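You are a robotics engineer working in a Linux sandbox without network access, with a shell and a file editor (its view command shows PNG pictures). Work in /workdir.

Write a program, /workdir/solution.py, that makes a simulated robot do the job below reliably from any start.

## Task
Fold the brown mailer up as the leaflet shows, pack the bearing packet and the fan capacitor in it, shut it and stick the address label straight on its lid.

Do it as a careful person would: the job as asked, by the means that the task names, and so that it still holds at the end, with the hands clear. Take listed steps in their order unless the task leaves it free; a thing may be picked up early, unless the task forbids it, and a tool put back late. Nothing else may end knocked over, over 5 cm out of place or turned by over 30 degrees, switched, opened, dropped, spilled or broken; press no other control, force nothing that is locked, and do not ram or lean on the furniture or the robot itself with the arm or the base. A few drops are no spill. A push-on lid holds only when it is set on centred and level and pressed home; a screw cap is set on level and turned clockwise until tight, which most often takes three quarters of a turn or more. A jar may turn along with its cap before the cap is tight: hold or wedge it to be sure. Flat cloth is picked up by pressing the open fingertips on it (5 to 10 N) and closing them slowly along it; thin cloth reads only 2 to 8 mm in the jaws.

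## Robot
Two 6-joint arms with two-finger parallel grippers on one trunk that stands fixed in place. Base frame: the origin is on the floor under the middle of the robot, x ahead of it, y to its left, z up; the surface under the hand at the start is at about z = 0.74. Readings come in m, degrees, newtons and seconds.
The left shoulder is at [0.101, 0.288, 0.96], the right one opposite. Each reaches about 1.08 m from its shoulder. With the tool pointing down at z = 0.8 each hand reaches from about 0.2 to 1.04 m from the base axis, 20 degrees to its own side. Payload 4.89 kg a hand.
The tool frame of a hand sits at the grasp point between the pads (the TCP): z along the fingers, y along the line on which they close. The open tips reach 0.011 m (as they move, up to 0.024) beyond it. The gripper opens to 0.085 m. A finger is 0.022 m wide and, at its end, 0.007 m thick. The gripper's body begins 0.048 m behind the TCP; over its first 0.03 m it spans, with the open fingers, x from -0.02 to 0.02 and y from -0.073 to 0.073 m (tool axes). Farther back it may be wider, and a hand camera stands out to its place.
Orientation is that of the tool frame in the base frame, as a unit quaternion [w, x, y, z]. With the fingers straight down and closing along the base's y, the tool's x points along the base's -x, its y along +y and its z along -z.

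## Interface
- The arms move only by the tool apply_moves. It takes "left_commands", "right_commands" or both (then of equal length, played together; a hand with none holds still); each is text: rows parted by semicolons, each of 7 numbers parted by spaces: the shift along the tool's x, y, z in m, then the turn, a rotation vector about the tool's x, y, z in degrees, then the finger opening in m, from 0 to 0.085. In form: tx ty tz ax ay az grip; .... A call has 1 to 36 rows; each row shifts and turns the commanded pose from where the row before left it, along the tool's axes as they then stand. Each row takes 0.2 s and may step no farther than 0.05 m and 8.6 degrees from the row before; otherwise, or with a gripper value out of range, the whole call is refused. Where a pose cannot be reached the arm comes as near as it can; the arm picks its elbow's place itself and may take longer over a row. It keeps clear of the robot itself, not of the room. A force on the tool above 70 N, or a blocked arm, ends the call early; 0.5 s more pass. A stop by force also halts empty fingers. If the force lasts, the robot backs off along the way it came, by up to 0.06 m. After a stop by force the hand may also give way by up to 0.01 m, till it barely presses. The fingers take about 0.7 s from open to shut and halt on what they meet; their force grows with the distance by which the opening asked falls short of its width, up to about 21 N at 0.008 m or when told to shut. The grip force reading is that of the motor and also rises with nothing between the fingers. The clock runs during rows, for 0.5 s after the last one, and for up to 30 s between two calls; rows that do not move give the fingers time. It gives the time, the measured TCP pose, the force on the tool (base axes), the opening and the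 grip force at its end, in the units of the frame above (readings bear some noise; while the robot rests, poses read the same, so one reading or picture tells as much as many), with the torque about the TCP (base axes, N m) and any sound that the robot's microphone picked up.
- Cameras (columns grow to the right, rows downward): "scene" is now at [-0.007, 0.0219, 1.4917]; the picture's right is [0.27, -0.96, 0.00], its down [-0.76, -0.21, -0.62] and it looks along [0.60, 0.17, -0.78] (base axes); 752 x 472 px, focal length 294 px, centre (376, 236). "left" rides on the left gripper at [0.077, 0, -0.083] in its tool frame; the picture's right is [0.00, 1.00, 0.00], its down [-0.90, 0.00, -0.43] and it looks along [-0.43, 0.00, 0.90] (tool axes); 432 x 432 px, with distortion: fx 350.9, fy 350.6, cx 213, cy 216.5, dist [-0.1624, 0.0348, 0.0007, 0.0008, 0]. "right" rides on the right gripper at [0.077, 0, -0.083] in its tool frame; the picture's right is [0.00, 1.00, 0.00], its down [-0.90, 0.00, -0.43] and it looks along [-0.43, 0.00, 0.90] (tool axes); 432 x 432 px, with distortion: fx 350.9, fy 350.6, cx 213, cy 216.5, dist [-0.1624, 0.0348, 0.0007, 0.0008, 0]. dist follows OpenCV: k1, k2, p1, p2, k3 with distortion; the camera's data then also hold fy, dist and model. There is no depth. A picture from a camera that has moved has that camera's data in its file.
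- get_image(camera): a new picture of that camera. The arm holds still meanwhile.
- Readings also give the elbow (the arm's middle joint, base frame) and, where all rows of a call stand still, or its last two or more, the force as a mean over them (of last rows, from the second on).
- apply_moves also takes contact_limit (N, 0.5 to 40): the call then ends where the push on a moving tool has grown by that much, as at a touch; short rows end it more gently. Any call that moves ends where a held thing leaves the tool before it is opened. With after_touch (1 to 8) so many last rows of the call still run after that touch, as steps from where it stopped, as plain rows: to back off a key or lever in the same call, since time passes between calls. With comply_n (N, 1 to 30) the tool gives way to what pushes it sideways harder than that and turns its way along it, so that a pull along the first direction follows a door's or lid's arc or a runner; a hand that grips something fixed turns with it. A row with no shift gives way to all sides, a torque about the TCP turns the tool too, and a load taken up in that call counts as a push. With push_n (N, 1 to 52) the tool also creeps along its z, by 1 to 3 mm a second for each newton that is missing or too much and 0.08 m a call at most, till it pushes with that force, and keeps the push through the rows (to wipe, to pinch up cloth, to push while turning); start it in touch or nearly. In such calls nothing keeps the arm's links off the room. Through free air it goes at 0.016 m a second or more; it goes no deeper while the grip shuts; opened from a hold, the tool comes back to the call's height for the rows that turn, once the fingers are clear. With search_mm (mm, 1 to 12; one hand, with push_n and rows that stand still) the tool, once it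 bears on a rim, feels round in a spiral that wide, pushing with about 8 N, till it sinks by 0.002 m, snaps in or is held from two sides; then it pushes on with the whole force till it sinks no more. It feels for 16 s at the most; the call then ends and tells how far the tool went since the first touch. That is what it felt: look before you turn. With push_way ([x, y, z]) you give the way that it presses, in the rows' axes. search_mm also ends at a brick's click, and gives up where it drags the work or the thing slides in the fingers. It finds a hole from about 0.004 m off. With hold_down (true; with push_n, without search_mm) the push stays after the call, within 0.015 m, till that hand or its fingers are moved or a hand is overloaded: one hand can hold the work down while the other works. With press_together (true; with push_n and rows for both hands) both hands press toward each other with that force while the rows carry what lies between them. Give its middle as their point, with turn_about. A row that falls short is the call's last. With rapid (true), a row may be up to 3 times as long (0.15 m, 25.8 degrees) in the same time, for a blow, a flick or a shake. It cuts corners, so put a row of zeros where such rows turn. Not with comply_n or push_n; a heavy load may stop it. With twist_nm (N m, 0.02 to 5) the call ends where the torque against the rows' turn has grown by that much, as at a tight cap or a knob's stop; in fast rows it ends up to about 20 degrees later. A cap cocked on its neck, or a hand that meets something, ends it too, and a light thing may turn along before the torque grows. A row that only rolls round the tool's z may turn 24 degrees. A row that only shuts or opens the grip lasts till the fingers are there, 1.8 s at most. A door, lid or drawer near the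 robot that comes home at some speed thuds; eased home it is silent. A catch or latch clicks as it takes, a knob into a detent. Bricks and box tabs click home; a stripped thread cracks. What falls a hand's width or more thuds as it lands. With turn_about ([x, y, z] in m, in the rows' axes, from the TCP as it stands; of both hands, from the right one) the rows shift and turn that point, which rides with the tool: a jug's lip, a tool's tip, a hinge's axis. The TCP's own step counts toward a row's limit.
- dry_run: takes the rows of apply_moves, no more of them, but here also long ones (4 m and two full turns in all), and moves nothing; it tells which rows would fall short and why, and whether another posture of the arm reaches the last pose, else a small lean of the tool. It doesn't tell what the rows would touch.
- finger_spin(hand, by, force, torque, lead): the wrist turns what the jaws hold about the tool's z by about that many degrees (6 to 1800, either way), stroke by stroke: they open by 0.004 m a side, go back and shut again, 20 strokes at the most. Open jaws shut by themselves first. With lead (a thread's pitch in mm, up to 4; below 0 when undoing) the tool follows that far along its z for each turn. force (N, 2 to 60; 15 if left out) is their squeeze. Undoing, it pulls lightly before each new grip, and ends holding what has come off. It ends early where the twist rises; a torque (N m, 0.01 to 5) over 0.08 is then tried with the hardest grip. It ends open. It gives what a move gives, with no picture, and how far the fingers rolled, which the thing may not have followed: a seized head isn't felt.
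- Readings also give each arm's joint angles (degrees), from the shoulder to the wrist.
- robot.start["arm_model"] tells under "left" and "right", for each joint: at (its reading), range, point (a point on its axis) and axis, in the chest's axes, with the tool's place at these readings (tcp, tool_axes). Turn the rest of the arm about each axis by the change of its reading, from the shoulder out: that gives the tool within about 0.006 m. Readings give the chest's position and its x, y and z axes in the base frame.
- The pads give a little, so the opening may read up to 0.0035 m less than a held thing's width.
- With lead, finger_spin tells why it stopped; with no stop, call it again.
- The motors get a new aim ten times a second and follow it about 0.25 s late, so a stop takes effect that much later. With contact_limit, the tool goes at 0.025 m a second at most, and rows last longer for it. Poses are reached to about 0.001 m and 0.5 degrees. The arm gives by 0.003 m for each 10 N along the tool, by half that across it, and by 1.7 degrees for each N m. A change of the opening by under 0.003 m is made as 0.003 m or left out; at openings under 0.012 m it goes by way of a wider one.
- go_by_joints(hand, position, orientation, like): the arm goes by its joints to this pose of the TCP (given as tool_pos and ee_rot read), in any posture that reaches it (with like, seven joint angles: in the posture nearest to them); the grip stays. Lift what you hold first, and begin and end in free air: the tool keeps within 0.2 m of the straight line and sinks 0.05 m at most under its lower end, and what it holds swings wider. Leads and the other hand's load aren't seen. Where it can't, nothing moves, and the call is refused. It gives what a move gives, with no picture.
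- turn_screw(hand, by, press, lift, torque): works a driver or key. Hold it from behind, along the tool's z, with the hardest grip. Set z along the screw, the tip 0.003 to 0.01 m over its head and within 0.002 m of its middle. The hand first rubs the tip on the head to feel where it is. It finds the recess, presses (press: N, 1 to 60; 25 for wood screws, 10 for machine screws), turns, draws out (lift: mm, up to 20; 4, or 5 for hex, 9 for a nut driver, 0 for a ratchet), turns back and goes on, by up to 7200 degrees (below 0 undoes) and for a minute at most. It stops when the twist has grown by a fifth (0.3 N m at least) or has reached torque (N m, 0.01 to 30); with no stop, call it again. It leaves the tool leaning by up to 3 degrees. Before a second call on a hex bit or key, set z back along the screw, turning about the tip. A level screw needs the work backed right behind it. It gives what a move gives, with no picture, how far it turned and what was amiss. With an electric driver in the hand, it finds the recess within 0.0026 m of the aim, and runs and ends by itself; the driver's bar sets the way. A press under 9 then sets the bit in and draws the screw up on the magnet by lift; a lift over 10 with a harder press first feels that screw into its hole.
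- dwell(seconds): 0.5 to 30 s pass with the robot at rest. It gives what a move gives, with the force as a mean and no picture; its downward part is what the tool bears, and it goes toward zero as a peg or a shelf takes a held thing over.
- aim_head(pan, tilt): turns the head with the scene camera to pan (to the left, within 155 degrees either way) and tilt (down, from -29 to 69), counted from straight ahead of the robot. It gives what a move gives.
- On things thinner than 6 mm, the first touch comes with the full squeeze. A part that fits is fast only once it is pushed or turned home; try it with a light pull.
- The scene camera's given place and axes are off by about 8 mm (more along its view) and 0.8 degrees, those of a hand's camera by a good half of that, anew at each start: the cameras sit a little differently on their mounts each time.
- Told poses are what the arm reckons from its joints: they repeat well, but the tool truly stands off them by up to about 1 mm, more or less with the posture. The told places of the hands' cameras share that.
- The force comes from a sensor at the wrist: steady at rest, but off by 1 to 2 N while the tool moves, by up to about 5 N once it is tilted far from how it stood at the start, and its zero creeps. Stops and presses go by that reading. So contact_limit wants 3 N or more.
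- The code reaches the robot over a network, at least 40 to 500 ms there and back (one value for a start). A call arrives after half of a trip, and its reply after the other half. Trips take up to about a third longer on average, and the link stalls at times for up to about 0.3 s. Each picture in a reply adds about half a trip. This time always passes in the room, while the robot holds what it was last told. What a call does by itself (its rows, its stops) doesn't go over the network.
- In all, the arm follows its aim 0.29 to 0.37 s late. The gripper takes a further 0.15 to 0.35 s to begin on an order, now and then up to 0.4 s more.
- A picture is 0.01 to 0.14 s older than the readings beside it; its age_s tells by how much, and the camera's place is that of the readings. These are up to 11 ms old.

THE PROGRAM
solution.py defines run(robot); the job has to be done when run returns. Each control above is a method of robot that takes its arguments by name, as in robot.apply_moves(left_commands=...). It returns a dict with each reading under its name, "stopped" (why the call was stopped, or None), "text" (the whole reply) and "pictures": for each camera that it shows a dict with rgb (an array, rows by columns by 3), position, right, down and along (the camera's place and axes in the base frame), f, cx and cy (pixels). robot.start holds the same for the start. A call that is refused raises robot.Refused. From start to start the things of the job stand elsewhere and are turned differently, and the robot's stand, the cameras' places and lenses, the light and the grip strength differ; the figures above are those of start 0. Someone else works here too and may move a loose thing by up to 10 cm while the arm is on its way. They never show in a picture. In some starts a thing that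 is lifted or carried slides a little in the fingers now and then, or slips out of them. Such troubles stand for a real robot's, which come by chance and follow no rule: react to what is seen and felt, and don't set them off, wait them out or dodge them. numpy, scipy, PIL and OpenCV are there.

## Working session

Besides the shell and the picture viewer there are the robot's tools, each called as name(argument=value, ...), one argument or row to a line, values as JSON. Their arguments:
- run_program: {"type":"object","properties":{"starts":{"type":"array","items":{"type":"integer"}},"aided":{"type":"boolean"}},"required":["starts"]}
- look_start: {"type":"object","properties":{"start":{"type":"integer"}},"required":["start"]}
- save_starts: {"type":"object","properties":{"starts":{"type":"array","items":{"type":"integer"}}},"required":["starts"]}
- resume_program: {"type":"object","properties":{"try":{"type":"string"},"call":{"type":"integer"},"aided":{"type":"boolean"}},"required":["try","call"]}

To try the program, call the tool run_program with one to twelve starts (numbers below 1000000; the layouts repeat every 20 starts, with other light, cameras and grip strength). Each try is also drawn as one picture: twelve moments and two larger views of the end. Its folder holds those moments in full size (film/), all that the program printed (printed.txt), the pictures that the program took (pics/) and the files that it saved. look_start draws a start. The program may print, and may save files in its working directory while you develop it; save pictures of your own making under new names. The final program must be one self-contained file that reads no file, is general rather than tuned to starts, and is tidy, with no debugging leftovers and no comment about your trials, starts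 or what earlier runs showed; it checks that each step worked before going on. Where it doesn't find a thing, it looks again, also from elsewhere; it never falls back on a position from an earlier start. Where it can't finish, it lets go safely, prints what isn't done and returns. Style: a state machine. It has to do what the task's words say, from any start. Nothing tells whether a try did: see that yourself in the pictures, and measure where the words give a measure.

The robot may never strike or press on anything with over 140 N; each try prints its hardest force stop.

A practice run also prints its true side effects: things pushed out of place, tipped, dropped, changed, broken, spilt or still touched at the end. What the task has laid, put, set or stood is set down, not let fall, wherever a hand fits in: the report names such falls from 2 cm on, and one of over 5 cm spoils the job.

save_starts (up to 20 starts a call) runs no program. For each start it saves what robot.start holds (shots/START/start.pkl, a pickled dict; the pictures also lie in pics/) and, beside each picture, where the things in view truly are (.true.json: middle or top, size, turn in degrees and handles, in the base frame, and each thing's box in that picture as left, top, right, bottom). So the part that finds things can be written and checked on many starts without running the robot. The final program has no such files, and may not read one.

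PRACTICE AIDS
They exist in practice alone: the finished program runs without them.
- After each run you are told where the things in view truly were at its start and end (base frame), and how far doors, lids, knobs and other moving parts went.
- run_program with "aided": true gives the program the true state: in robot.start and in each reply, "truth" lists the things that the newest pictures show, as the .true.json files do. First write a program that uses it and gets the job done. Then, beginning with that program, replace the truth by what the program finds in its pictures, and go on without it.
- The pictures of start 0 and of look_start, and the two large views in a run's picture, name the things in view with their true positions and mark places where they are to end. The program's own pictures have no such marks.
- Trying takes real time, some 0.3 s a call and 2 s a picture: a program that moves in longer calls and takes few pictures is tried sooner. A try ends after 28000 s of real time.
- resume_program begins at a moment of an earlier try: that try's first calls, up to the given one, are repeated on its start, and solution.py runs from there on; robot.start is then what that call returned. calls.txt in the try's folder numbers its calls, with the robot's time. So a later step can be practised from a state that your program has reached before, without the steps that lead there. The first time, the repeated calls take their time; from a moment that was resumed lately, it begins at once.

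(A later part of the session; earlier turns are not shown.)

```bash
cd /workdir; cat dev/src/e_job.py
```

```text
# ---------------------------------------------------------------- the job

BASE = Frame()
HAND_CAMERA_ERROR = (4, 4, 5, 0.5, 0.5, 0.5, 0.5)
SCENE_CAMERA_ERROR = (8, 8, 12, 0.8, 0.8, 0.8, 0.5)
PLACE_SPREAD = {"x": 20, "y": 20, "yaw": 10}
EARS = [(name, side) for side in SIDES for name in ("front ear", "back ear")]


def lid_point(slope, out, v=0.0, below=0.0):
    """A point `out` from the lid's hinge and `below` its plane, with the lid at a slope over the opening."""
    return LID_HINGE + vec(-out * cos(slope) - below * sin(slope), v, out * sin(slope) - below * cos(slope))


class Job:
    """A state machine. Each state is a method that returns the name of the next."""

    TRIES = {"inspect": 60, "bring_to_edge": 12, "fold_ears": 5, "fold_side_wall": 6, "move_box": 6, "pack": 8}

    def __init__(self, robot):
        self.arms = Arms(robot)
        self.mounts = {camera: np.zeros(7) for camera in ("scene", "left", "right")}
        chest = 1000 * np.array(robot.start["chest position"])
        self.shoulders = {side: chest + 1000 * np.array(robot.start["arm_model"][HAND[side]]["point"][0])
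                          for side in SIDES}
        self.state = "survey"
        self.tries = Counter()
        self.table = None
        self.mailer = None
        self.goods = {}
        self.locked = set()
        self.packed = set()
        self.labelled = False

    def run(self):
        while self.state != "done":
            self.tries[self.state] += 1
            if self.tries[self.state] > self.TRIES.get(self.state, 3):
                print(f"Gave up at '{self.state}'. Not done: {', '.join(self.left_to_do())}.")
                break
            try:
                self.state = getattr(self, self.state)()
            except Trouble as trouble:
                print(f"{self.state}: {trouble}")
                self.let_go()
                self.state = "inspect" if self.table else "survey"
        self.let_go()

    def left_to_do(self):
        parts = {"folding": len(self.locked) == 2, **{f"packing the {name}": name in self.packed for name in GOODS},
                 "shutting": self.is_shut(), "labelling": self.labelled}
        return [part for part, done in parts.items() if not done]

    def let_go(self):
        """Frees both hands and takes them out of the way."""
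        for action in (self.loosen, self.stand_aside):
            try:
                action()
            except Trouble as trouble:
                print(f"letting go: {trouble}")

    def loosen(self):
        for side in SIDES:
            self.arms.resume_from_reading(side)
        self.arms.move({side: [Pose(grip=min(self.arms.width(side) + 14, OPEN), rows=4)] for side in SIDES})
        self.arms.rise(SIDES, 30)

    # ------------------------------------------------------------ looking

    @property
    def frame(self):
        return Frame.of(self.mailer)

    @property
    def depth(self):
        """How far the middle of the mailer's bottom lies behind the table's edge."""
        return self.table.place_of(self.mailer)[0]

    def angle(self, hinge):
        return self.mailer.get(hinge, 0.0)

    def is_shut(self):
        return bool(self.mailer) and self.angle("tuck") > 45 and self.angle("back") + self.angle("lid") > 176

    def look(self, *cameras):
        return [View(self.arms.call("get_image", camera=camera)["pictures"][camera], self.mounts[camera])
                for camera in cameras]

    def go_over(self, poses, slack=150):
        """Takes hands to poses by a way that leads over everything on the table."""
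        ways = {}
        for side, pose in poses.items():
            here = self.arms.point(side)
            height = TABLE + (275 if self.mailer and self.angle("back") > 10 and not self.is_shut() else 170)
            ways[side] = [Pose(vec(*here[:2], max(here[2], height)))] if here[2] < height - 5 else []
            ways[side] += [pose._replace(point=vec(*pose.point[:2], max(pose.point[2], height))), pose._replace(rows=2)]
        self.arms.travel(ways, slack=slack)

    def stand_aside(self, sides=SIDES):
        self.go_over({side: tip(BASE, (480, side * 520, 290), lean(), OPEN) for side in sides})

    def view_mailer(self):
        """Pictures of the mailer from the front and from both sides."""
        self.go_over({side: gaze(self.frame, vec(15, 0, 50), 430, -side * 90, 38) for side in SIDES})
        return self.look("scene", "left", "right")

    def find_mailer(self, views):
        """Brings the mailer's place and angles up to date, also if it has been moved."""
        spreads = {**PLACE_SPREAD, **{hinge: 6 for hinge in MAILER.panels if self.angle(hinge) > 1}}
        if "back" in spreads:
            spreads.update(lid=10, tuck=6)
        state = fit(MAILER, views, self.mailer, spreads)
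        if agreement(MAILER, views, state) < 0.55:
            guess = search(MAILER, views, self.mailer, grid(140, 140, 10), np.arange(-45, 46, 5), 9)
            state = max(state, fit(MAILER, views, guess, spreads), key=lambda each: agreement(MAILER, views, each))
        if agreement(MAILER, views, state) < 0.35:
            raise Trouble("the mailer is not to be seen as expected")
        self.mailer = state

    def check_fold(self, angles):
        """Looks whether hinges have come to the expected angles, or only part of the way."""
        views = self.view_mailer()
        spreads = {**PLACE_SPREAD, **dict.fromkeys(angles, 10)}
        states = [fit(MAILER, views, {**self.mailer, **{hinge: self.angle(hinge) + share * (angle - self.angle(hinge))
                                                        for hinge, angle in angles.items()}}, spreads, (14, 10, 6, 4, 3))
                  for share in (1, 0.75, 0.5, 0)]
        scores = [agreement(MAILER, views, state) for state in states]
        self.mailer = states[np.argmax(scores + vec(0.02, 0, 0, 0))]
        self.find_mailer(views)
        return self.next_step()

    def find_good(self, name):
        """Spots a good on the table; if the head's camera does not show it, the hands' cameras look too."""
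        shape = GOODS[name].shape
        state = spot(shape, self.look("scene"), self.table)
        for side, across in itertools.product(SIDES, (150, 450)):
            if state is None:
                self.stand_aside([-side])
                self.go_over({side: gaze(self.table, vec(200, side * across, 0), 520, 0, 15)})
                state = spot(shape, self.look(HAND[side], "scene"), self.table)
        if state is None:
            raise Trouble(f"the {name} is not to be seen")
        self.goods[name] = state

    def survey_site(self):
        self.stand_aside()
        views = self.look("scene", "left", "right")
        self.find_mailer(views[:1])
        for name in GOODS.keys() - self.packed:
            state = spot(GOODS[name].shape, views, self.table)
            if state:
                self.goods[name] = fit(GOODS[name].shape, views, state, PLACE_SPREAD, (4, 3, 3))
            else:
                self.find_good(name)
        return Site(self.table, views, self.mailer, {name: self.goods[name] for name in GOODS.keys() - self.packed})

    # ------------------------------------------------------------ states: finding the way

    def survey(self):
        """Finds the blank, sets the cameras right by it, and finds the table's edge."""
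        self.stand_aside()
        if self.tries["survey"] > 1:
            self.arms.call("aim_head", pan=20 * (-1) ** self.tries["survey"], tilt=50)
        views = self.look("scene")
        state = search(MAILER, views, BASE.state(650), grid(300, 450, 25), np.arange(0, 360, 10), 18)
        state = search(MAILER, views, state, grid(24, 24, 6), np.arange(-9, 10, 3), 7)
        middle = Frame(*Frame.of(state).point(BALANCE * ALONG)[:2])
        for outward, distance, yaw, tilt in ((170, 380, 60, 5), (130, 330, 0, 15), (0, 480, -75, 25)):
            self.go_over({side: gaze(middle, vec(-30, side * outward, 0), distance, side * yaw, tilt) for side in SIDES})
            views += self.look("left", "right")
        errors = []
        for camera, mount in self.mounts.items():
            mount[:] = 0
            errors.append((mount, SCENE_CAMERA_ERROR if camera == "scene" else HAND_CAMERA_ERROR))
        state = fit(MAILER, views, state, PLACE_SPREAD, (30, 20, 12, 8, 5, 4, 3, 3), errors)
        if agreement(MAILER, views, state) < 0.55:
            raise Trouble("the blank is not to be seen")
        edge = search(TABLE_EDGE, views[:1], middle.state(-170), grid(200, 0, 4), np.arange(-20, 21), 8)
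        edge = fit(TABLE_EDGE, views, edge, {"x": 20, "yaw": 5})
        if agreement(TABLE_EDGE, views, edge) < 0.3:
            raise Trouble("the table's edge is not to be seen")
        self.mailer = state
        self.table = Frame.of(edge)
        return "bring_to_edge"

    def inspect(self):
        try:
            self.find_mailer(self.view_mailer())
        except Trouble:
            self.stand_aside()
            self.find_mailer(self.look("scene"))
            self.find_mailer(self.view_mailer())
        return self.next_step()

    def next_step(self):
        """The first step of the job that is not yet done."""
        if len(self.locked) < 2:
            at_edge = abs(self.depth - OVERHANG_DEPTH) < 4 and abs(wrap(self.mailer["yaw"] - self.table.yaw)) < 1.2
            if self.angle("back") < 10 and not at_edge:
                return "bring_to_edge"
            if not self.locked:
                if self.angle("back") < 79:
                    return "fold_back_wall"
                if self.angle("front") < 79:
                    return "fold_front_wall"
                if min(map(self.angle, EARS)) < 65:
                    return "fold_ears"
            return "fold_side_wall"
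        return "done"

    # ------------------------------------------------------------ states: sliding the blank to the edge

    def bring_to_edge(self):
        """Slides the blank, a stroke at a time, till it juts over the edge with its lid away from it."""
        site = self.survey_site()
        u, v, yaw = self.table.place_of(self.mailer)
        if abs(yaw) < 5 and u < 140 and folding_room(site, site.goods, vec(v))[0] > 0 and abs(self.mailer["y"] - 40) < 175:
            goal = np.linspace((u, v, yaw), (OVERHANG_DEPTH, v, 0), 12)
            self.slide(PUSH, [self.table.state(*place) for place in goal])
            return "inspect"
        for count in range(len(site.goods), -1, -1):
            for staying in itertools.combinations(site.goods, count):
                strokes = plan_slide(site, self.mailer, staying, self.shoulders)
                if strokes and count < len(site.goods):
                    self.park(min(site.goods.keys() - staying, key=lambda name: site.goods[name]["x"]), site, strokes)
                elif strokes:
                    self.slide(*strokes[0])
                if strokes:
                    return "bring_to_edge"
        raise Trouble("there is no room to turn the blank")

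    def slide(self, cage, states):
        """Sets the fingertips into two corners of the blank and leads it through these states."""
        arms = self.arms
        axes = lean(yaw=0 if abs(cage.easy) < 90 else 180)

        def fingers(state, side, height):
            return tip(Frame.of(state), cage.corners[side] + UP * height, axes)

        self.go_over({side: fingers(self.mailer, side, 50) for side in SIDES}, slack=6)
        before = self.frame
        self.find_mailer(self.look("scene", "left", "right"))
        if np.abs(before.place_of(self.mailer)).max() > 12:
            raise Trouble("the blank has been moved")
        arms.travel({side: [fingers(self.mailer, side, 8)._replace(rows=3)] for side in SIDES})
        free = {side: arms.force(side)[2] for side in SIDES}
        heights = dict.fromkeys(SIDES, 0.0)
        for side in SIDES:
            arms.resume_from_reading(side)
        for _ in range(4):
            arms.move({side: [fingers(self.mailer, side, heights[side])._replace(rows=3)] for side in SIDES})
            loads = {side: arms.force(side)[2] - free[side] for side in SIDES}
            if max(loads.values()) > 7:
                raise Trouble("a fingertip came down on something")
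            if min(loads.values()) > 1:
                break
            heights = {side: heights[side] - 0.7 * (loads[side] <= 1) for side in SIDES}
        arms.move({side: [fingers(state, side, heights[side])._replace(rows=2) for state in states[1:]] for side in SIDES})
        self.mailer.update(states[-1])
        arms.rise(SIDES, 60)

    def park(self, name, site, strokes):
        side = self.nearest_hand(site.goods[name])
        place = plan_parking(site, name, strokes, self.shoulders[side])
        raise Trouble(f"park {name} at {place}")

    def nearest_hand(self, state):
        return LEFT if state["y"] > self.mailer["y"] - 100 else RIGHT

    # ------------------------------------------------------------ states: folding the tray

    def hold(self, side, u, v, axes, force=30, start=110):
        """Pins the card to the table with a fingertip."""
        touch = vec(u, v, CARD - 1 + tip_radius(axes, UP))
        self.arms.travel({side: [tip(self.frame, vec(u, v, start), axes), tip(self.frame, touch + 12 * UP, axes)]})
        self.arms.travel({side: [tip(self.frame, touch, axes, rows=4)]})
        self.arms.bear_down(side, force)

    def fold_back_wall(self):
        """Tips the blank over the edge to get a finger under the lid, then overbends the back wall."""
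        arms, frame, edge = self.arms, self.frame, -self.depth
        tipping, pressing = lean(-12, 0, 90), lean(10, 10, -110)

        def seesaw(angle):
            normal = vec(-sin(angle), 0, cos(angle))
            place = vec(edge - 80 * cos(angle), -40, -80 * sin(angle))
            return tip(frame, place + normal * (CARD + tip_radius(tipping, normal)), tipping)

        def behind(angle, out):
            """A point `out` from the bottom along the back wall and the sagging lid, and the normal there."""
            sag = angle + max(out - WALL, 0) / 12
            place = vec(HALF_DEPTH, 0, CARD / 2) + min(out, WALL) * vec(cos(angle), 0, sin(angle))
            return place + max(out - WALL, 0) * vec(cos(sag), 0, sin(sag)), vec(sin(sag), 0, -cos(sag))

        def under_wing(angle):
            place, normal = behind(angle, 135)
            gap = np.interp(angle, (20, 40, 60, 80), (22, 18, 14, 11))
            return tip(frame, place + 108 * ACROSS + gap * normal, lean(0, 65, 90 - angle))

        def on_back(angle, out, v, axes):
            place, normal = behind(angle, out)
            return tip(frame, place + v * ACROSS + normal * (CARD / 2 + tip_radius(axes, normal)), axes)

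        scooping = lean(0, 65, 70)
        self.go_over({RIGHT: tip(frame, vec(edge - 80, -40, 60), tipping), LEFT: tip(frame, vec(185, 200, 120), scooping)})
        arms.travel({RIGHT: [seesaw(-8)], LEFT: [tip(frame, vec(185, 180, 30), scooping)]})
        arms.travel({RIGHT: [seesaw(angle) for angle in range(-6, 21, 2)]})
        arms.travel({LEFT: [tip(frame, vec(185, 108, 30), scooping)]}, step=20)
        arms.travel({RIGHT: [*map(seesaw, range(18, -9, -2)), tip(frame, vec(edge - 80, -40, 100), tipping)]})
        self.hold(RIGHT, 10, -60, lean(-20, -20, 30))
        arms.travel({LEFT: [under_wing(angle) for angle in (*range(20, 91, 5), *range(85, 34, -5))]})
        arms.rise([RIGHT], 90)
        self.hold(RIGHT, -5, -150, lean(0, -30, 90))
        rising = [under_wing(angle) for angle in range(40, 126, 5)]
        sliding = [on_back(125, 125, 70, lean(5, 48, -65)), on_back(125, 100, 35, lean(10, 25, -100)),
                   on_back(125, 70, 10, pressing), on_back(125, 48, 0, pressing)]
        bending = [on_back(angle, 48, 0, pressing) for angle in range(130, 161, 5)]
        arms.travel({LEFT: rising})
        arms.move({LEFT: sliding}, step=15)
        arms.move({LEFT: bending}, step=3)
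        arms.wait(8)
        arms.move({LEFT: (rising[5:] + sliding + bending)[::-1]}, step=15)
        arms.travel({LEFT: [Pose(arms.point(LEFT) + frame.axes @ (0, 100, 50))]})
        arms.rise([RIGHT], 150)
        return self.check_fold({"back": 88})

    def fold_front_wall(self):
        """Lifts the front wall from below, where it juts over the edge, and overbends it."""
        arms, frame = self.arms, self.frame
        lifting, holding, v = lean(-15), lean(-10, 25), -40

        def on_wall(angle, gap=0.0):
            out, deep = (60.4, np.interp(angle, (0, 30, 90), (28, 24, 13.4))) if angle <= 105 else (47, 0)
            place = vec(-HALF_DEPTH - out * cos(angle) - CARD / 2 * sin(angle) - gap, v,
                        CARD / 2 + out * sin(angle) - CARD / 2 * cos(angle))
            return tip(frame, place, lifting, at=(-PAD_HALF_WIDTH, 0, -deep))

        self.go_over({LEFT: tip(frame, vec(-20, 90, 170), holding), RIGHT: tip(frame, vec(-146, v - 40, 170), lifting)})
        arms.travel({RIGHT: [tip(frame, vec(-146, v, 60), lifting), tip(frame, vec(-146, v, -28), lifting)]})
        self.hold(LEFT, 15, 60, holding, 35)
        arms.travel({RIGHT: [on_wall(0, 2), on_wall(0, -0.5)]}, step=4)
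        arms.move({RIGHT: [on_wall(angle) for angle in (5, 10, 20, 40)]}, step=4)
        arms.move({RIGHT: [on_wall(angle) for angle in range(45, 136, 5)]}, step=8)
        arms.move({RIGHT: [on_wall(155)]}, step=2)
        arms.wait(8)
        arms.move({RIGHT: [*map(on_wall, range(155, 69, -5)), tip(frame, vec(-100, v, 100), lifting)]})
        arms.rise([LEFT], 100)
        return self.check_fold({"front": 88})

    def fold_ears(self):
        """Sweeps the two ears of one side inward, well past their place."""
        arms, frame = self.arms, self.frame
        side = min(EARS, key=lambda ear: self.angle(ear) > 65)[1]
        holding, waiting = lean_out(-side, -12, 12), lean_out(side, 0, 20)
        self.go_over({side: tip(frame, vec(-40, side * 210, 170), waiting),
                      -side: tip(frame, vec(-15, -side * 40, 170), holding)})
        self.hold(-side, 8, -side * 15, holding, start=130)
        for end, wall in ((-1, "front"), (1, "back")):
            self.sweep_ear(side, end, self.angle(wall))
        arms.rise([-side], 130)
        return self.check_fold({("front ear", side): 83, ("back ear", side): 83})

    def sweep_ear(self, side, end, wall):
        arms, frame = self.arms, self.frame
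        upward, inward, outward = vec(end * cos(wall), 0, sin(wall)), vec(-end * sin(wall), 0, cos(wall)), side * ACROSS

        def hand(angle):
            if end < 0:
                return lean_out(side, 0, 20)
            leans = ((10, -12, -20), (45, 45, 30), (30, 0, -30))
            return lean_out(side, *(np.interp(angle, (0, 90, 160), values) for values in leans))

        def on_ear(angle, gap=0.0, height=None):
            height = height or np.interp(angle, (0, 90, 145), (22, 28, 13))
            normal = outward * sin(angle) - inward * cos(angle)
            place = vec(end * HALF_DEPTH, side * EAR_HINGE, CARD / 2) + height * upward
            place += 40 * (outward * cos(angle) + inward * sin(angle))
            return tip(frame, place + normal * (CARD / 2 + gap + tip_radius(hand(angle), normal)), hand(angle))

        approach = [(115, 215, 110), (112, 190, 25)] if end > 0 else [(-105, 130, 110)]
        arms.travel({side: [tip(frame, vec(u, side * v, z), hand(0)) for u, v, z in approach] + [on_ear(-22, 9)]})
        arms.travel({side: [on_ear(angle) for angle in range(-20, 91, 10)]})
        arms.move({side: [on_ear(angle) for angle in (100, 110, 120, 130, 140, 145)]})
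        arms.wait(4)
        arms.move({side: [on_ear(angle, height=13) for angle in range(145, 79, -10)] + [on_ear(70, 5, 13)]})
        arms.travel({side: [Pose(arms.point(side) + frame.axes @ (0, side * 70, 100))]})

    def fold_side_wall(self):
        """Raises a side flap, rolls it over the ears and presses its tabs into the bottom."""
        arms, frame = self.arms, self.frame
        side = RIGHT if LEFT in self.locked else LEFT
        lifting = lean_out(side, 0, 35)
        spot_u, spot_v, holding = (6, 40, (-8, 12, -90)) if self.locked else (2, 30, (-10, 12, -40))
        holding = lean_out(-side, *holding)

        def under_flap(angle, u=-52.0):
            outward, normal = vec(0, side * cos(angle), sin(angle)), vec(0, side * sin(angle), -cos(angle))
            hinge = vec(u, side * HALF_WIDTH, CARD / 2)
            if angle <= 55:
                at = (0, -side * 2 * PAD, -np.interp(angle, (0, 55), (26, 22)))
                return tip(frame, hinge + 130 * outward + CARD / 2 * normal, lifting, at=at)
            return tip(frame, hinge + 110 * outward + (CARD / 2 + np.interp(angle, (55, 90), (13, 7))) * normal, lifting)

        def rolling(angle, grip=60.0):
            """The inner finger on the inner wall, which stands at this angle from flat."""
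            axes = lean_out(side, 0, np.interp(angle, (90, 180, 220), (35, 15, 0)))
            top = np.clip((angle - 90) / 2, 0, 90)
            normal = vec(0, side * sin(angle), -cos(angle))
            place = vec(0, side * (HALF_WIDTH - 6.7 * sin(top) + 45 * cos(angle)), 64.6 + 6.7 * cos(top) + 45 * sin(angle))
            place += normal * (CARD / 2 + PAD / 2 * abs(normal @ axes[:, 1]))
            return tip(frame, place, axes, grip, at=(0, -side * (grip + PAD) / 2, 0))

        def astride(grip, z, tilt, rows=4):
            """The outer finger's pad on the outer wall."""
            return tip(frame, vec(0, side * 100.5, z), lean_out(side, 0, tilt), grip, (0, side * grip / 2, 0), rows)

        self.go_over({side: tip(frame, vec(-52, side * 250, 140), lifting),
                      -side: tip(frame, vec(-15, -side * 70, 170), holding)})
        self.hold(-side, spot_u, -side * spot_v, holding, start=130)
        arms.travel({side: [tip(frame, vec(-52, side * 252, -20), lifting), under_flap(0)]}, step=20)
        arms.move({side: [*map(under_flap, range(5, 86, 5)), under_flap(85, 0)]}, step=20)
        arms.move({side: [rolling(80, grip) for grip in (12, 24, 36, 48, 60, 60, 60)]})
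        arms.move({side: [rolling(angle) for angle in range(85, 181, 5)]})
        arms.move({side: [astride(60, 50, 14, 2), astride(55, 48, 12)]})
        free = arms.force(side)
        for pose in ((50, 43, 8), (44, 38, 4), (36, 33, 0), (28, 30, 0), (24, 29, 0), (24, 22, 0), (27, 16, 0)):
            arms.move({side: [astride(*pose)]})
            if abs(arms.force(side)[2] - free[2]) > 25:
                raise Trouble("the side wall jams")
        if self.press_tabs_home(side, free):
            self.locked.add(side)
        arms.move({side: [Pose(arms.point(side) - UP, rows=3), Pose(grip=30.0, rows=4)]})
        arms.rise(SIDES, 130)
        return self.check_fold({("outer", side): 90, ("top", side): 90, ("inner", side): 87})

    def press_tabs_home(self, side, free):
        """Pinches the double wall shut and pushes it down. Tells whether the tabs clicked."""
        arms, outward = self.arms, self.frame.axes @ (side * ACROSS)
        arms.heard, lead = "", 0.0
        for count in range(10):
            shift = min(np.clip(0.25 * ((arms.force(side) - free) @ outward + 8), -1, 2.5), 11 - lead)
            lead += shift
            arms.move({side: [Pose(arms.aim[side].point + shift * outward + UP * (count < 4), grip=0.0, rows=2), Pose(rows=2)]})
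            if arms.width(side) < 11:
                break
        for _ in range(9):
            shift = np.clip(0.1 * (arms.force(side) - free) @ outward, -1, 1)
            arms.move({side: [Pose(arms.aim[side].point + shift * outward - 3 * UP, rows=3)]})
            if arms.heard.count("click") >= 2 or arms.point(side)[2] < TABLE + 33 or arms.force(side)[2] > 40:
                break
        return arms.heard.count("click") >= 2


def run(robot):
    Job(robot).run()
```

```bash
cd /workdir; cat dev/steps.py
```

```text
from lib2 import *
E=-25
def sup(R,n): return 11*abs(np.dot(n,R[:,0]))+6.5*abs(np.dot(n,R[:,1]))
UP=np.array([0,0,1.])
def hold(b,side,u,v,R,force=30,up=110):
    low=sup(R,UP)
    b.mv(side,b.T(u,v,up,R),b.T(u,v,14+low,R))
    b.mv(side,b.T(u,v,2+low,R,n=4))
    way=[float(x) for x in R.T@-UP]
    b.mv(side,b.T(u,v,2+low,R,n=5),push_n=force,push_way=way,hold_down=True,tag='hold')
def cage(b,C1,yaw1):
    T=b.T;R=lean()
    spots={LEFT:(-61.6-12.5,151+8),RIGHT:(61.6+12.5,-151-8)}
    b.mv2({s:[T(*p,150,R),T(*p,10,R)] for s,p in spots.items()})
    b.mv2({s:[T(*p,0.3,R,n=5)] for s,p in spots.items()},keep=True,tag='down')
    C0=b.C.copy();y0=np.degrees(np.arctan2(b.RM[1,0],b.RM[0,0]))
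    W={LEFT:[],RIGHT:[]}
    for t in np.linspace(0,1,15)[1:]:
        b.C=C0+(np.array(C1)-C0)*t;b.RM=Rz(y0+(yaw1-y0)*t)
        for s,p in spots.items(): W[s].append(T(*p,0.3,R))
    b.mv2(W,keep=True,tag='moved')
    b.mv2({s:[T(*p,120,R)] for s,p in spots.items()},keep=True,tag='up')
def back_wall(b,top=160,dwell=8):
    T=b.T
    RS=lean(-20,0,90)
    def saw(t,r=80):
        n=np.array([-sn(t),0,cs(t)]);return T(*(np.array([E-r*cs(t),-40,-r*sn(t)])+n*(3+sup(RS,n))),RS)
    RW=lambda a:lean(0,65,90-a)
    b.mv2({RIGHT:[T(E-80,-40,120,RS),saw(-8)],LEFT:[T(185,190,150,RW(20)),T(185,180,30,RW(20))]})
    b.mv(RIGHT,*[saw(t) for t in range(-6,21,2)],tag='seesaw')
    b.mv(LEFT,T(185,108,30,RW(20)),step=0.02,tag='under')
    b.pic('scene','s0')
    b.mv(RIGHT,*[saw(t) for t in range(18,-9,-2)],T(E-80,-40,100,RS),tag='release')
    hold(b,RIGHT,10,-60,lean(-20,-20,30))
    def on(a,flex=6):
        x,z,t=chain((63,a),(72,flex));n=np.array([sn(t),0,-cs(t)])
        return T(*(np.array([61.6+x,108,1.5+z])+n*np.interp(a,[20,40,60,80],[22,18,14,11])),RW(a))
    b.mv(LEFT,*[on(a) for a in range(20,91,5)],tag='up90')
    b.mv(LEFT,*[on(a) for a in range(85,34,-5)],tag='back')
    b.up(RIGHT,0.09)
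    hold(b,RIGHT,-5,-150,lean(0,-30,90))
    def at(a,s,v,R):
        x,z,t=chain((min(s,63),a),(max(s-63,0),6*max(s-63,0)/72));n=np.array([sn(t),0,-cs(t)])
        return T(*(np.array([61.6+x,v,1.5+z])+n*(1.5+sup(R,n))),R)
    RP=lean(10,10,-110)
    way=[on(a) for a in range(40,126,5)]+[at(125,125,70,lean(5,48,-65)),at(125,100,35,lean(10,25,-100)),at(125,70,10,RP),at(125,48,0,RP)]
    b.mv(LEFT,*way[:-4],tag='up125')
    for w in way[-4:]: b.mv(LEFT,w,step=0.015,keep=True,tag='slide')
    press=[at(a,48,0,RP) for a in range(130,top+1,5)]
    for w in press[-4:]: b.mv(LEFT,w,step=0.003,keep=True,tag='press')
    b.pic('scene','s1')
    b.dw(dwell,hs=['left'])
    b.mv(LEFT,*(way[5:]+press)[::-1],step=0.015,keep=True,tag='back')
    b.mv(LEFT,(b.pos('left')+b.RM@[0,0.1,0.05],),tag='out')
    b.up(RIGHT,0.15)
def front_wall(b,top=155,dwell=8):
    T=b.T
    RF=lean(-15,0,0);RH=lean(-10,25,0);v=-40
    def on(a,gap=0):
        if a<=105: rad,d=60.4,np.interp(a,[0,30,90],[28,24,13.4])
        else: rad,d=47,0
        return T(-61.6-rad*cs(a)-1.5*sn(a)-gap,v,1.5+rad*sn(a)-1.5*cs(a),RF,off=(-11,0,-d))
    b.mv2({LEFT:[T(0,200,200,RH),T(10,60,150,RH)],RIGHT:[T(-146,v,120,RF),T(-146,v,-28,RF)]},tag='in')
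    hold(b,LEFT,15,60,RH,35)
    b.mv(RIGHT,on(0,2),on(0,-0.5),step=0.004,tag='f0')
    for a in(5,10,20,40): b.mv(RIGHT,on(a),step=0.004,keep=True,tag=f'f{a}')
    b.mv(RIGHT,*[on(a) for a in range(45,136,5)],step=0.008,keep=True,tag='f135')
    b.mv(RIGHT,on(top),step=0.002,keep=True,tag=f'press')
    b.dw(dwell,hs=['right'])
    b.mv(RIGHT,*[on(a) for a in range(top,69,-5)],T(-100,v,100,RF),keep=True,tag='rel')
def ml(side,du,dv,yaw=0): return lean(du,side*dv,side*yaw)
def ear(b,side,end,wall,top=145,dwell=4):
    """end: +1 back, -1 front; wall: its angle"""
    T=b.T
    def R(a):
        if end<0: return ml(side,0,20)
        return ml(side,*[np.interp(a,[0,90,160],k) for k in([10,-12,-20],[45,45,30],[30,0,-30])])
    upw=np.array([end*cs(wall),0,sn(wall)]);inw=np.array([-end*sn(wall),0,cs(wall)]);out=np.array([0,side,0.])
    def on(a,rad=40,gap=0,h=None):
        h=h or np.interp(a,[0,90,145],[22,28,13])
        n=-inw*cs(a)+out*sn(a)
        p=np.array([end*61.6,side*95,1.5])+upw*h+rad*(out*cs(a)+inw*sn(a))+n*(1.5+gap+sup(R(a),n))
        return T(*p,R(a))
    s=on(-22,gap=9)
    if end>0: b.mv(side,T(115,side*215,110,R(0)),T(112,side*190,25,R(0)),s,tag='in')
    else: b.mv(side,T(-105,side*130,110,R(0)),s,tag='in')
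    b.mv(side,*[on(a) for a in range(-20,91,10)])
    b.mv(side,*[on(a) for a in range(100,141,10)],keep=True)
    b.mv(side,*[on(a) for a in range(145,top+1,5)],keep=True,tag='etop')
    b.dw(dwell,tag='')
    b.mv(side,*[on(a,h=13) for a in range(top,79,-10)],on(70,gap=5,h=13),keep=True,tag='rel')
    b.mv(side,(b.pos(NAME[side])+b.RM@[0,side*0.07,0.10],))
def ears(b,side,F,B):
    b.mv(side,b.T(-20,side*200,160,ml(side,0,20)))
    hold(b,-side,8,-side*15,ml(-side,-12,12),30,up=130)
    ear(b,side,-1,F)
    ear(b,side,1,B)
    b.up(-side,0.13)
def side_wall(b,side,first):
    T=b.T;h=NAME[side]
    b.mv2({side:[T(-52,side*250,140,ml(side,0,35))],-side:[T(0,-side*120,160,ml(-side,-8,12,-40))]})
    if first: hold(b,-side,2,-side*30,ml(-side,-10,12,-40),30,up=130)
    else: hold(b,-side,6,-side*40,ml(-side,-8,12,-90),30,up=130)
    R=ml(side,0,35)
    def lift(a,u=-52):
        n=np.array([0,side*sn(a),-cs(a)])
        if a<=55: 
            d=np.interp(a,[0,55],[26,22])
            return T(u,side*(98.2+130*cs(a)+1.5*sn(a)),1.5+130*sn(a)-1.5*cs(a),R,off=(0,-side*13,-d))
        return T(*(np.array([u,side*(98.2+110*cs(a)),1.5+110*sn(a)])+n*(1.5+np.interp(a,[55,90],[13,7]))),R)
    b.mv(side,T(-52,side*252,-20,R),lift(0),step=0.02,tag='under')
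    b.mv(side,*[lift(a) for a in range(5,46,5)],keep=True,tag='l45')
    b.mv(side,*[lift(a) for a in range(50,86,5)],lift(85,0),step=0.02,keep=True,tag='l85')
    def over(f,g=0.06,r=45):
        R=ml(side,0,np.interp(f,[90,180,220],[35,15,0]))
        k=np.clip((f-90)/2,0,90) ; n=np.array([0,side*sn(f),-cs(f)])
        p=np.array([0,side*(98.2-6.7*sn(k)+r*cs(f)),64.6+6.7*cs(k)+r*sn(f)])
        return T(*(p+n*(1.5+3.25*abs(n@R[:,1]))),R,g,off=(0,-side*(g*500+3.25),0))
    b.mv(side,*[over(80,g) for g in(0.012,0.024,0.036,0.048,0.06,0.06,0.06)],keep=True,tag='open')
    b.mv(side,*[over(f) for f in range(85,136,5)],keep=True,tag='o135')
    b.mv(side,*[over(f) for f in range(140,181,5)],keep=True,tag='o180')
    def back(g,z,tilt=0,n=1,v=100.5,cmd=None):
        R=ml(side,0,tilt)
        w=T(0,side*v,z,R,g,off=(0,side*g*500,0),n=n)
        return (w[0],w[1],g if cmd is None else cmd,n)
    b.mv(side,back(0.06,50,14,2),back(0.055,48,12,4),keep=True,tag='b55')
    F0=b.force(h)
    for g,z,t in((0.05,43,8),(0.044,38,4),(0.036,33,0),(0.028,30,0),(0.024,29,0),(0.024,22,0),(0.027,16,0)):
        r=b.mv(side,back(g,z,t,4),keep=True,tag=f'g{g} z{z}')
        if abs(r[h+'_contact_force'][2])>25: b.pic('scene','jam');b.pic(h,'jamh');b.dw(0.5);raise SystemExit
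    out=b.RM@[0,side,0];p=b.p[h].copy();v=87.
    for k in range(10):
        F=(b.force(h)-F0)@out
        dv=np.clip((F+8)*0.25,-1,2.5);dv=min(dv,98-v);v+=dv
        p=p+out*dv/1000+[0,0,0.001*(k<4)]
        r=b.mv(side,(p,None,0,2),(p,None,0,2),keep=True,tag='pinch');p=b.p[h].copy()
        if r[h+'_grip_width']<0.011: break
    for k in range(9):
        F=(b.force(h)-F0)@out
        p=p+out*np.clip(F*0.1,-1,1)/1000-[0,0,0.003]
        r=b.mv(side,(p,None,0,3),keep=True,tag='down')
        if b.pos(h)[2]<0.74+0.033 or r[h+'_contact_force'][2]>40: break
    b.mv(side,(b.pos(h)-[0,0,0.001],None,0,3),keep=True,tag='ease')
    if first:
        b.mv(side,(None,None,0.03,4),(b.pos(h)+[0,0,0.12],),keep=True)
    b.up(-side,0.13)
HU,HZ=63.,64.6
def lidpt(phi,a,v,d):
    return np.array([HU+a*cs(phi)-d*sn(phi),v,HZ+a*sn(phi)+d*cs(phi)])
def wingpose(b,side,phi,al,g,a=80,r=30,cmd=None,n=1):
    R=rot([0,1,0],-(phi-90))@Rz(side*(al-90))@DOWN
    w=b.T(*lidpt(phi,a,side*(87+r*cs(al)),r*sn(al)),R,g)
    return (w[0],w[1],g if cmd is None else cmd,n)
LL,LT=119.7,55.7
def tucktip(th,be):
    return np.array([HU-LL*cs(th)-LT*cs(th-be),0,HZ+LL*sn(th)+LT*sn(th-be)])
def hold_at(b,side,p,R,force=30,up=50):
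    p=np.array(p,float)
    b.mv(side,b.T(*(p+[0,0,up]),R),b.T(*(p+[0,0,8]),R))
    b.mv(side,b.T(*(p+[0,0,-1]),R,n=4),keep=True)
    b.mv(side,(None,None,None,5),push_n=force,push_way=[float(x) for x in R.T@-UP],hold_down=True,keep=True,tag='hold')
```

```bash
cd /workdir; cat dev/tuck032.py dev/shut033.py dev/label035.py dev/label036.py; cat dev/off.py; cat dev/l; ls runs | tail -12
```

```text
import sys,re; sys.path.insert(0,'/workdir/dev')
from steps import *
def run(robot):
    b=B2(robot);T=b.T
    b.tp();b.g={'left':0.014,'right':0.014}
    S=(1,-1);W=wingpose;G=0.04
    b.mv2({s:[W(b,s,145,91,0.014,a=160),T(-80,s*170,200,ml(s,-25,15))] for s in S})
    RH=lean(25,45,0);k=63.1+sup(RH,[1,0,0])
    def on(th,be,du,d=16,gap=0):
        return T(*tucktip(th,be),lean(du,0),G,off=(-11-gap,0,-d))
    b.mv2({1:[T(20,190,200,lean(10,30)),T(110,100,130,RH),T(k+15,0,54,RH),T(k,0,54,RH,n=4)],-1:[T(-110,-60,260,lean(10,0),G),on(54,0,62,gap=40),on(54,0,62,gap=12)]},tag='in')
    F0=b.force('right');c=b.RM@[-cs(54),0,sn(54)]
    for gap in np.arange(9,-10,-1.5):
        b.mv(RIGHT,on(54,0,62,gap=gap),keep=True,tag=f'gap{gap}')
        if (b.force('right')-F0)@c>5: break
    for th,be,du in((48,3,56),(42,4,50),(37,6,44),(39,22,38),(41,35,32),(42,48,26),(42,60,20),(42,75,12),(41,90,4),(40,100,0),(39,108,-3)):
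        b.mv(RIGHT,on(th,be,du,gap=gap*max(0,1-be/90)-0.5),step=0.005,keep=True,tag=f'{th},{be}')
        if be==6: b.pic('scene','s0')
    b.pic('scene','s1');b.dw(3)
import sys,re; sys.path.insert(0,'/workdir/dev')
from steps import *
def run(robot):
    b=B2(robot);T=b.T
    b.tp();b.g={'left':0,'right':0.04}
    S=(1,-1);G=0.04
    R=lean(-10,0)
    b.mv(RIGHT,T(-55,0,70,R,G,off=(-11,0,0),n=4),T(-55,0,64,R,G,off=(-11,0,0),n=4),tag='rim')
    b.mv(RIGHT,(None,None,None,5),push_n=15,push_way=[float(x) for x in R.T@-UP],hold_down=True,keep=True,tag='hold')
    RL=lean(25,15,-90)
    def top(th,gap=0,a=80):
        n=np.array([sn(th),0,cs(th)])
        return T(*(np.array([HU-a*cs(th),40,HZ+a*sn(th)])+n*(1.5+gap+sup(RL,n))),RL)
    b.mv(LEFT,T(110,40,130,lean(25,35,-20)),top(50,25),top(45),tag='over')
    for th in(35,28,22,16,12): b.mv(LEFT,top(th),step=0.005,keep=True,tag=f'th{th}')
    b.pic('scene','s0')
    b.mv(RIGHT,T(-68,0,72,R,G,off=(-11,0,0),n=4),T(-100,-40,140,R,G),tag='away')
    for th in(8,4,1,-1,-3): b.mv(LEFT,top(th),step=0.003,keep=True,tag=f'th{th}')
    b.dw(5)
    for th in(0,3,8,15,30): b.mv(LEFT,top(th),step=0.005,keep=True,tag=f'th{th}')
    b.mv2({s:[b.T(0,s*220,220,lean())] for s in(1,-1)})
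    b.pic('scene','s1');b.dw(20)
import sys,re; sys.path.insert(0,'/workdir/dev')
from steps import *
def lab(b):
    log('   ',[(t['centre'],t['size'],t['yaw'],t['tilt'],t.get('foot_top_z')) for t in b.last['truth'] if 'address' in t['name']])
def run(robot):
    b=B2(robot);T=b.T
    b.g={'left':0,'right':0}
    b.C=np.array([0.745,-0.123,0.74]);b.RM=Rz(-27)
    R=lean(-60,0,90)
    b.mv2({-1:[T(-90,0,220,lean(-20,0,45),0.034),T(-90,0,130,R,0.034)],1:[(np.array([0.70,0.10,0.93]),lean(0,35,-60),0.085)]},tag='pre')
    log(b.dry(RIGHT,T(-60,0,70,R,0.034),T(-29,0,70,R,0.034))[:300])
    b.mv(RIGHT,T(-62,0,70,R,0.034),T(-29,0,70,R,0.034,n=8),tag='in')
    b.pic('right','h0');b.pic('left','l0');lab(b)
    b.mv(RIGHT,*[T(-29,0,70,R,g,n=2) for g in(0.028,0.022,0.016,0.01,0,0,0)],keep=True,tag='shut')
    b.pic('right','h1');lab(b)
    b.mv(RIGHT,T(-29,0,80,R,n=5),keep=True,tag='lift');b.pic('right','h2');lab(b)
    b.mv(RIGHT,T(-35,0,110,R,n=10),keep=True,tag='lift');b.pic('right','h3');lab(b)
    b.mv(RIGHT,T(-60,0,160,R,n=10),keep=True,tag='lift');b.pic('right','h4');b.pic('left','l1');lab(b)
import sys,re; sys.path.insert(0,'/workdir/dev')
from steps import *
def lab(b):
    log('   ',[(np.round(b.loc(np.array(t['centre']))),t['yaw'],t['tilt'],t.get('foot_top_z')) for t in b.last['truth'] if 'address' in t['name']])
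def run(robot):
    b=B2(robot);T=b.T
    b.g={'left':0,'right':0}
    b.C=np.array([0.540,0.0515,0.74]);b.RM=Rz(-6)
    R=lean(-60,0,90);V=-21
    RL=lean(15,15,-90)
    b.mv2({-1:[T(0,-100,170,R),T(-10,V,130,R)],1:[T(80,150,190,lean(10,45,-90))]},tag='pre')
    b.pic('scene','s0');b.pic('left','l0');lab(b)
    def at(z,g=0,du=0,n=3): return T(45-np.sqrt(70**2-(z-66)**2)+du,V,z,R,g,n=n)
    for z in(110,100,90,80,75):
        b.mv(RIGHT,at(z),keep=True,tag=f'z{z}');b.pic('right',f'h{z}');lab(b)
    b.mv(LEFT,T(40,V+20,110,RL),T(25,V,75,RL),T(25,V,67,RL,n=5),tag='press');lab(b)
    b.pic('scene','s1')
    b.mv(RIGHT,at(78,0.008,n=4),keep=True,tag='open');b.pic('right','k0');lab(b)
    b.mv(RIGHT,at(78,0.008,-12,n=4),keep=True,tag='back');b.pic('right','k1');lab(b)
    b.mv(RIGHT,at(78,0.008,-30,n=6),keep=True,tag='back');b.pic('right','k2');lab(b)
    b.mv(RIGHT,at(100,0.008,-70,n=6),keep=True,tag='back');b.pic('right','k3');lab(b)
    b.pic('scene','s2')
import glob,pickle,sys,time
exec(''.join(open(f).read() for f in sorted(glob.glob('/workdir/dev/src/*.py'))))
np.set_printoptions(precision=1,suppress=True,linewidth=170)
def load(run,pat='p*',mounts=None):
    d=sorted(glob.glob(f'/workdir/runs/{run}*'))[0];out=[]
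    for f in sorted(glob.glob(f'{d}/{pat}.pkl')):
        c,p,T,m,fn=pickle.load(open(f,'rb'));v=View(p,m if mounts is None else mounts[c]);v.name,v.T,v.fn,v.file=c,T,fn,f[-9:-4];out.append(v)
    return out
def tr(T,n):
    t=T[n];return dict(x=1000*t['centre'][0],y=1000*t['centre'][1],yaw=t['yaw']+(90 if n=='brown mailer' else 0))
def calib(views,mounts):
    st=search(MAILER,views[:1],{"x":650,"y":0,"yaw":0},grid(300,450,25),np.arange(0,360,10),18)
    st=search(MAILER,views[:1],st,grid(24,24,6),np.arange(-9,10,3),7)
    return fit(MAILER,views,st,PLACE_SPREAD,(30,20,12,8,5,4,3,3),[(m,SCENE_CAMERA_ERROR if c=='scene' else HAND_CAMERA_ERROR) for c,m in mounts.items()])
def fresh(): return {c:np.zeros(7) for c in('scene','left','right')}
def ortho(v,fr,ur,vr,z,res):
    U,V=np.meshgrid(np.arange(ur[1],ur[0],-res),np.arange(vr[1],vr[0],-res),indexing='ij')
    m=v.project(fr.point(np.stack([U,V,0*U+z],-1))).astype(np.float32)
    return cv2.remap(v.rgb,m[...,0],m[...,1],cv2.INTER_CUBIC).clip(0,255).astype(np.uint8)[:,:,::-1].copy()
def draw(v,shape,st,sc=2,reach=3):
    im=cv2.resize(v.rgb.clip(0,255).astype(np.uint8)[:,:,::-1],None,fx=sc,fy=sc,interpolation=cv2.INTER_CUBIC)
    o=v.outline(shape,st);e=v.edges(shape.colour,o.pixels,o.normals,reach)
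    for p,x in zip(o.pixels,e): cv2.circle(im,tuple(int(k) for k in (p+.5)*sc),1,(0,0,255) if np.isnan(x) else (0,255,0) if abs(x)<1.5 else (0,255,255),-1)
    return im if v.name=='scene' else im[::-1,::-1].copy()
def show(ims,cols):
    H=max(i.shape[0] for i in ims);W=max(i.shape[1] for i in ims);out=np.zeros(((len(ims)+cols-1)//cols*H,cols*W,3),np.uint8)
    for k,i in enumerate(ims): out[k//cols*H:k//cols*H+i.shape[0],k%cols*W:k%cols*W+i.shape[1]]=i
    cv2.imwrite('/workdir/dev/v.png',out)
#!/bin/bash
# l [grep] [run-glob]: logs of the last run (all its starts)
R=${2:-$(ls /workdir/runs | tail -1 | cut -d_ -f1)}
for d in $(ls -d /workdir/runs/${R}*); do echo "== $(basename $d)"; grep -E "${1:-.}" $d/log.txt | grep -v " pic "; done
037_start1
037_start12
037_start14
037_start16
037_start17
037_start2
037_start4
037_start5
037_start6
037_start9
038_start2
039_start4
```

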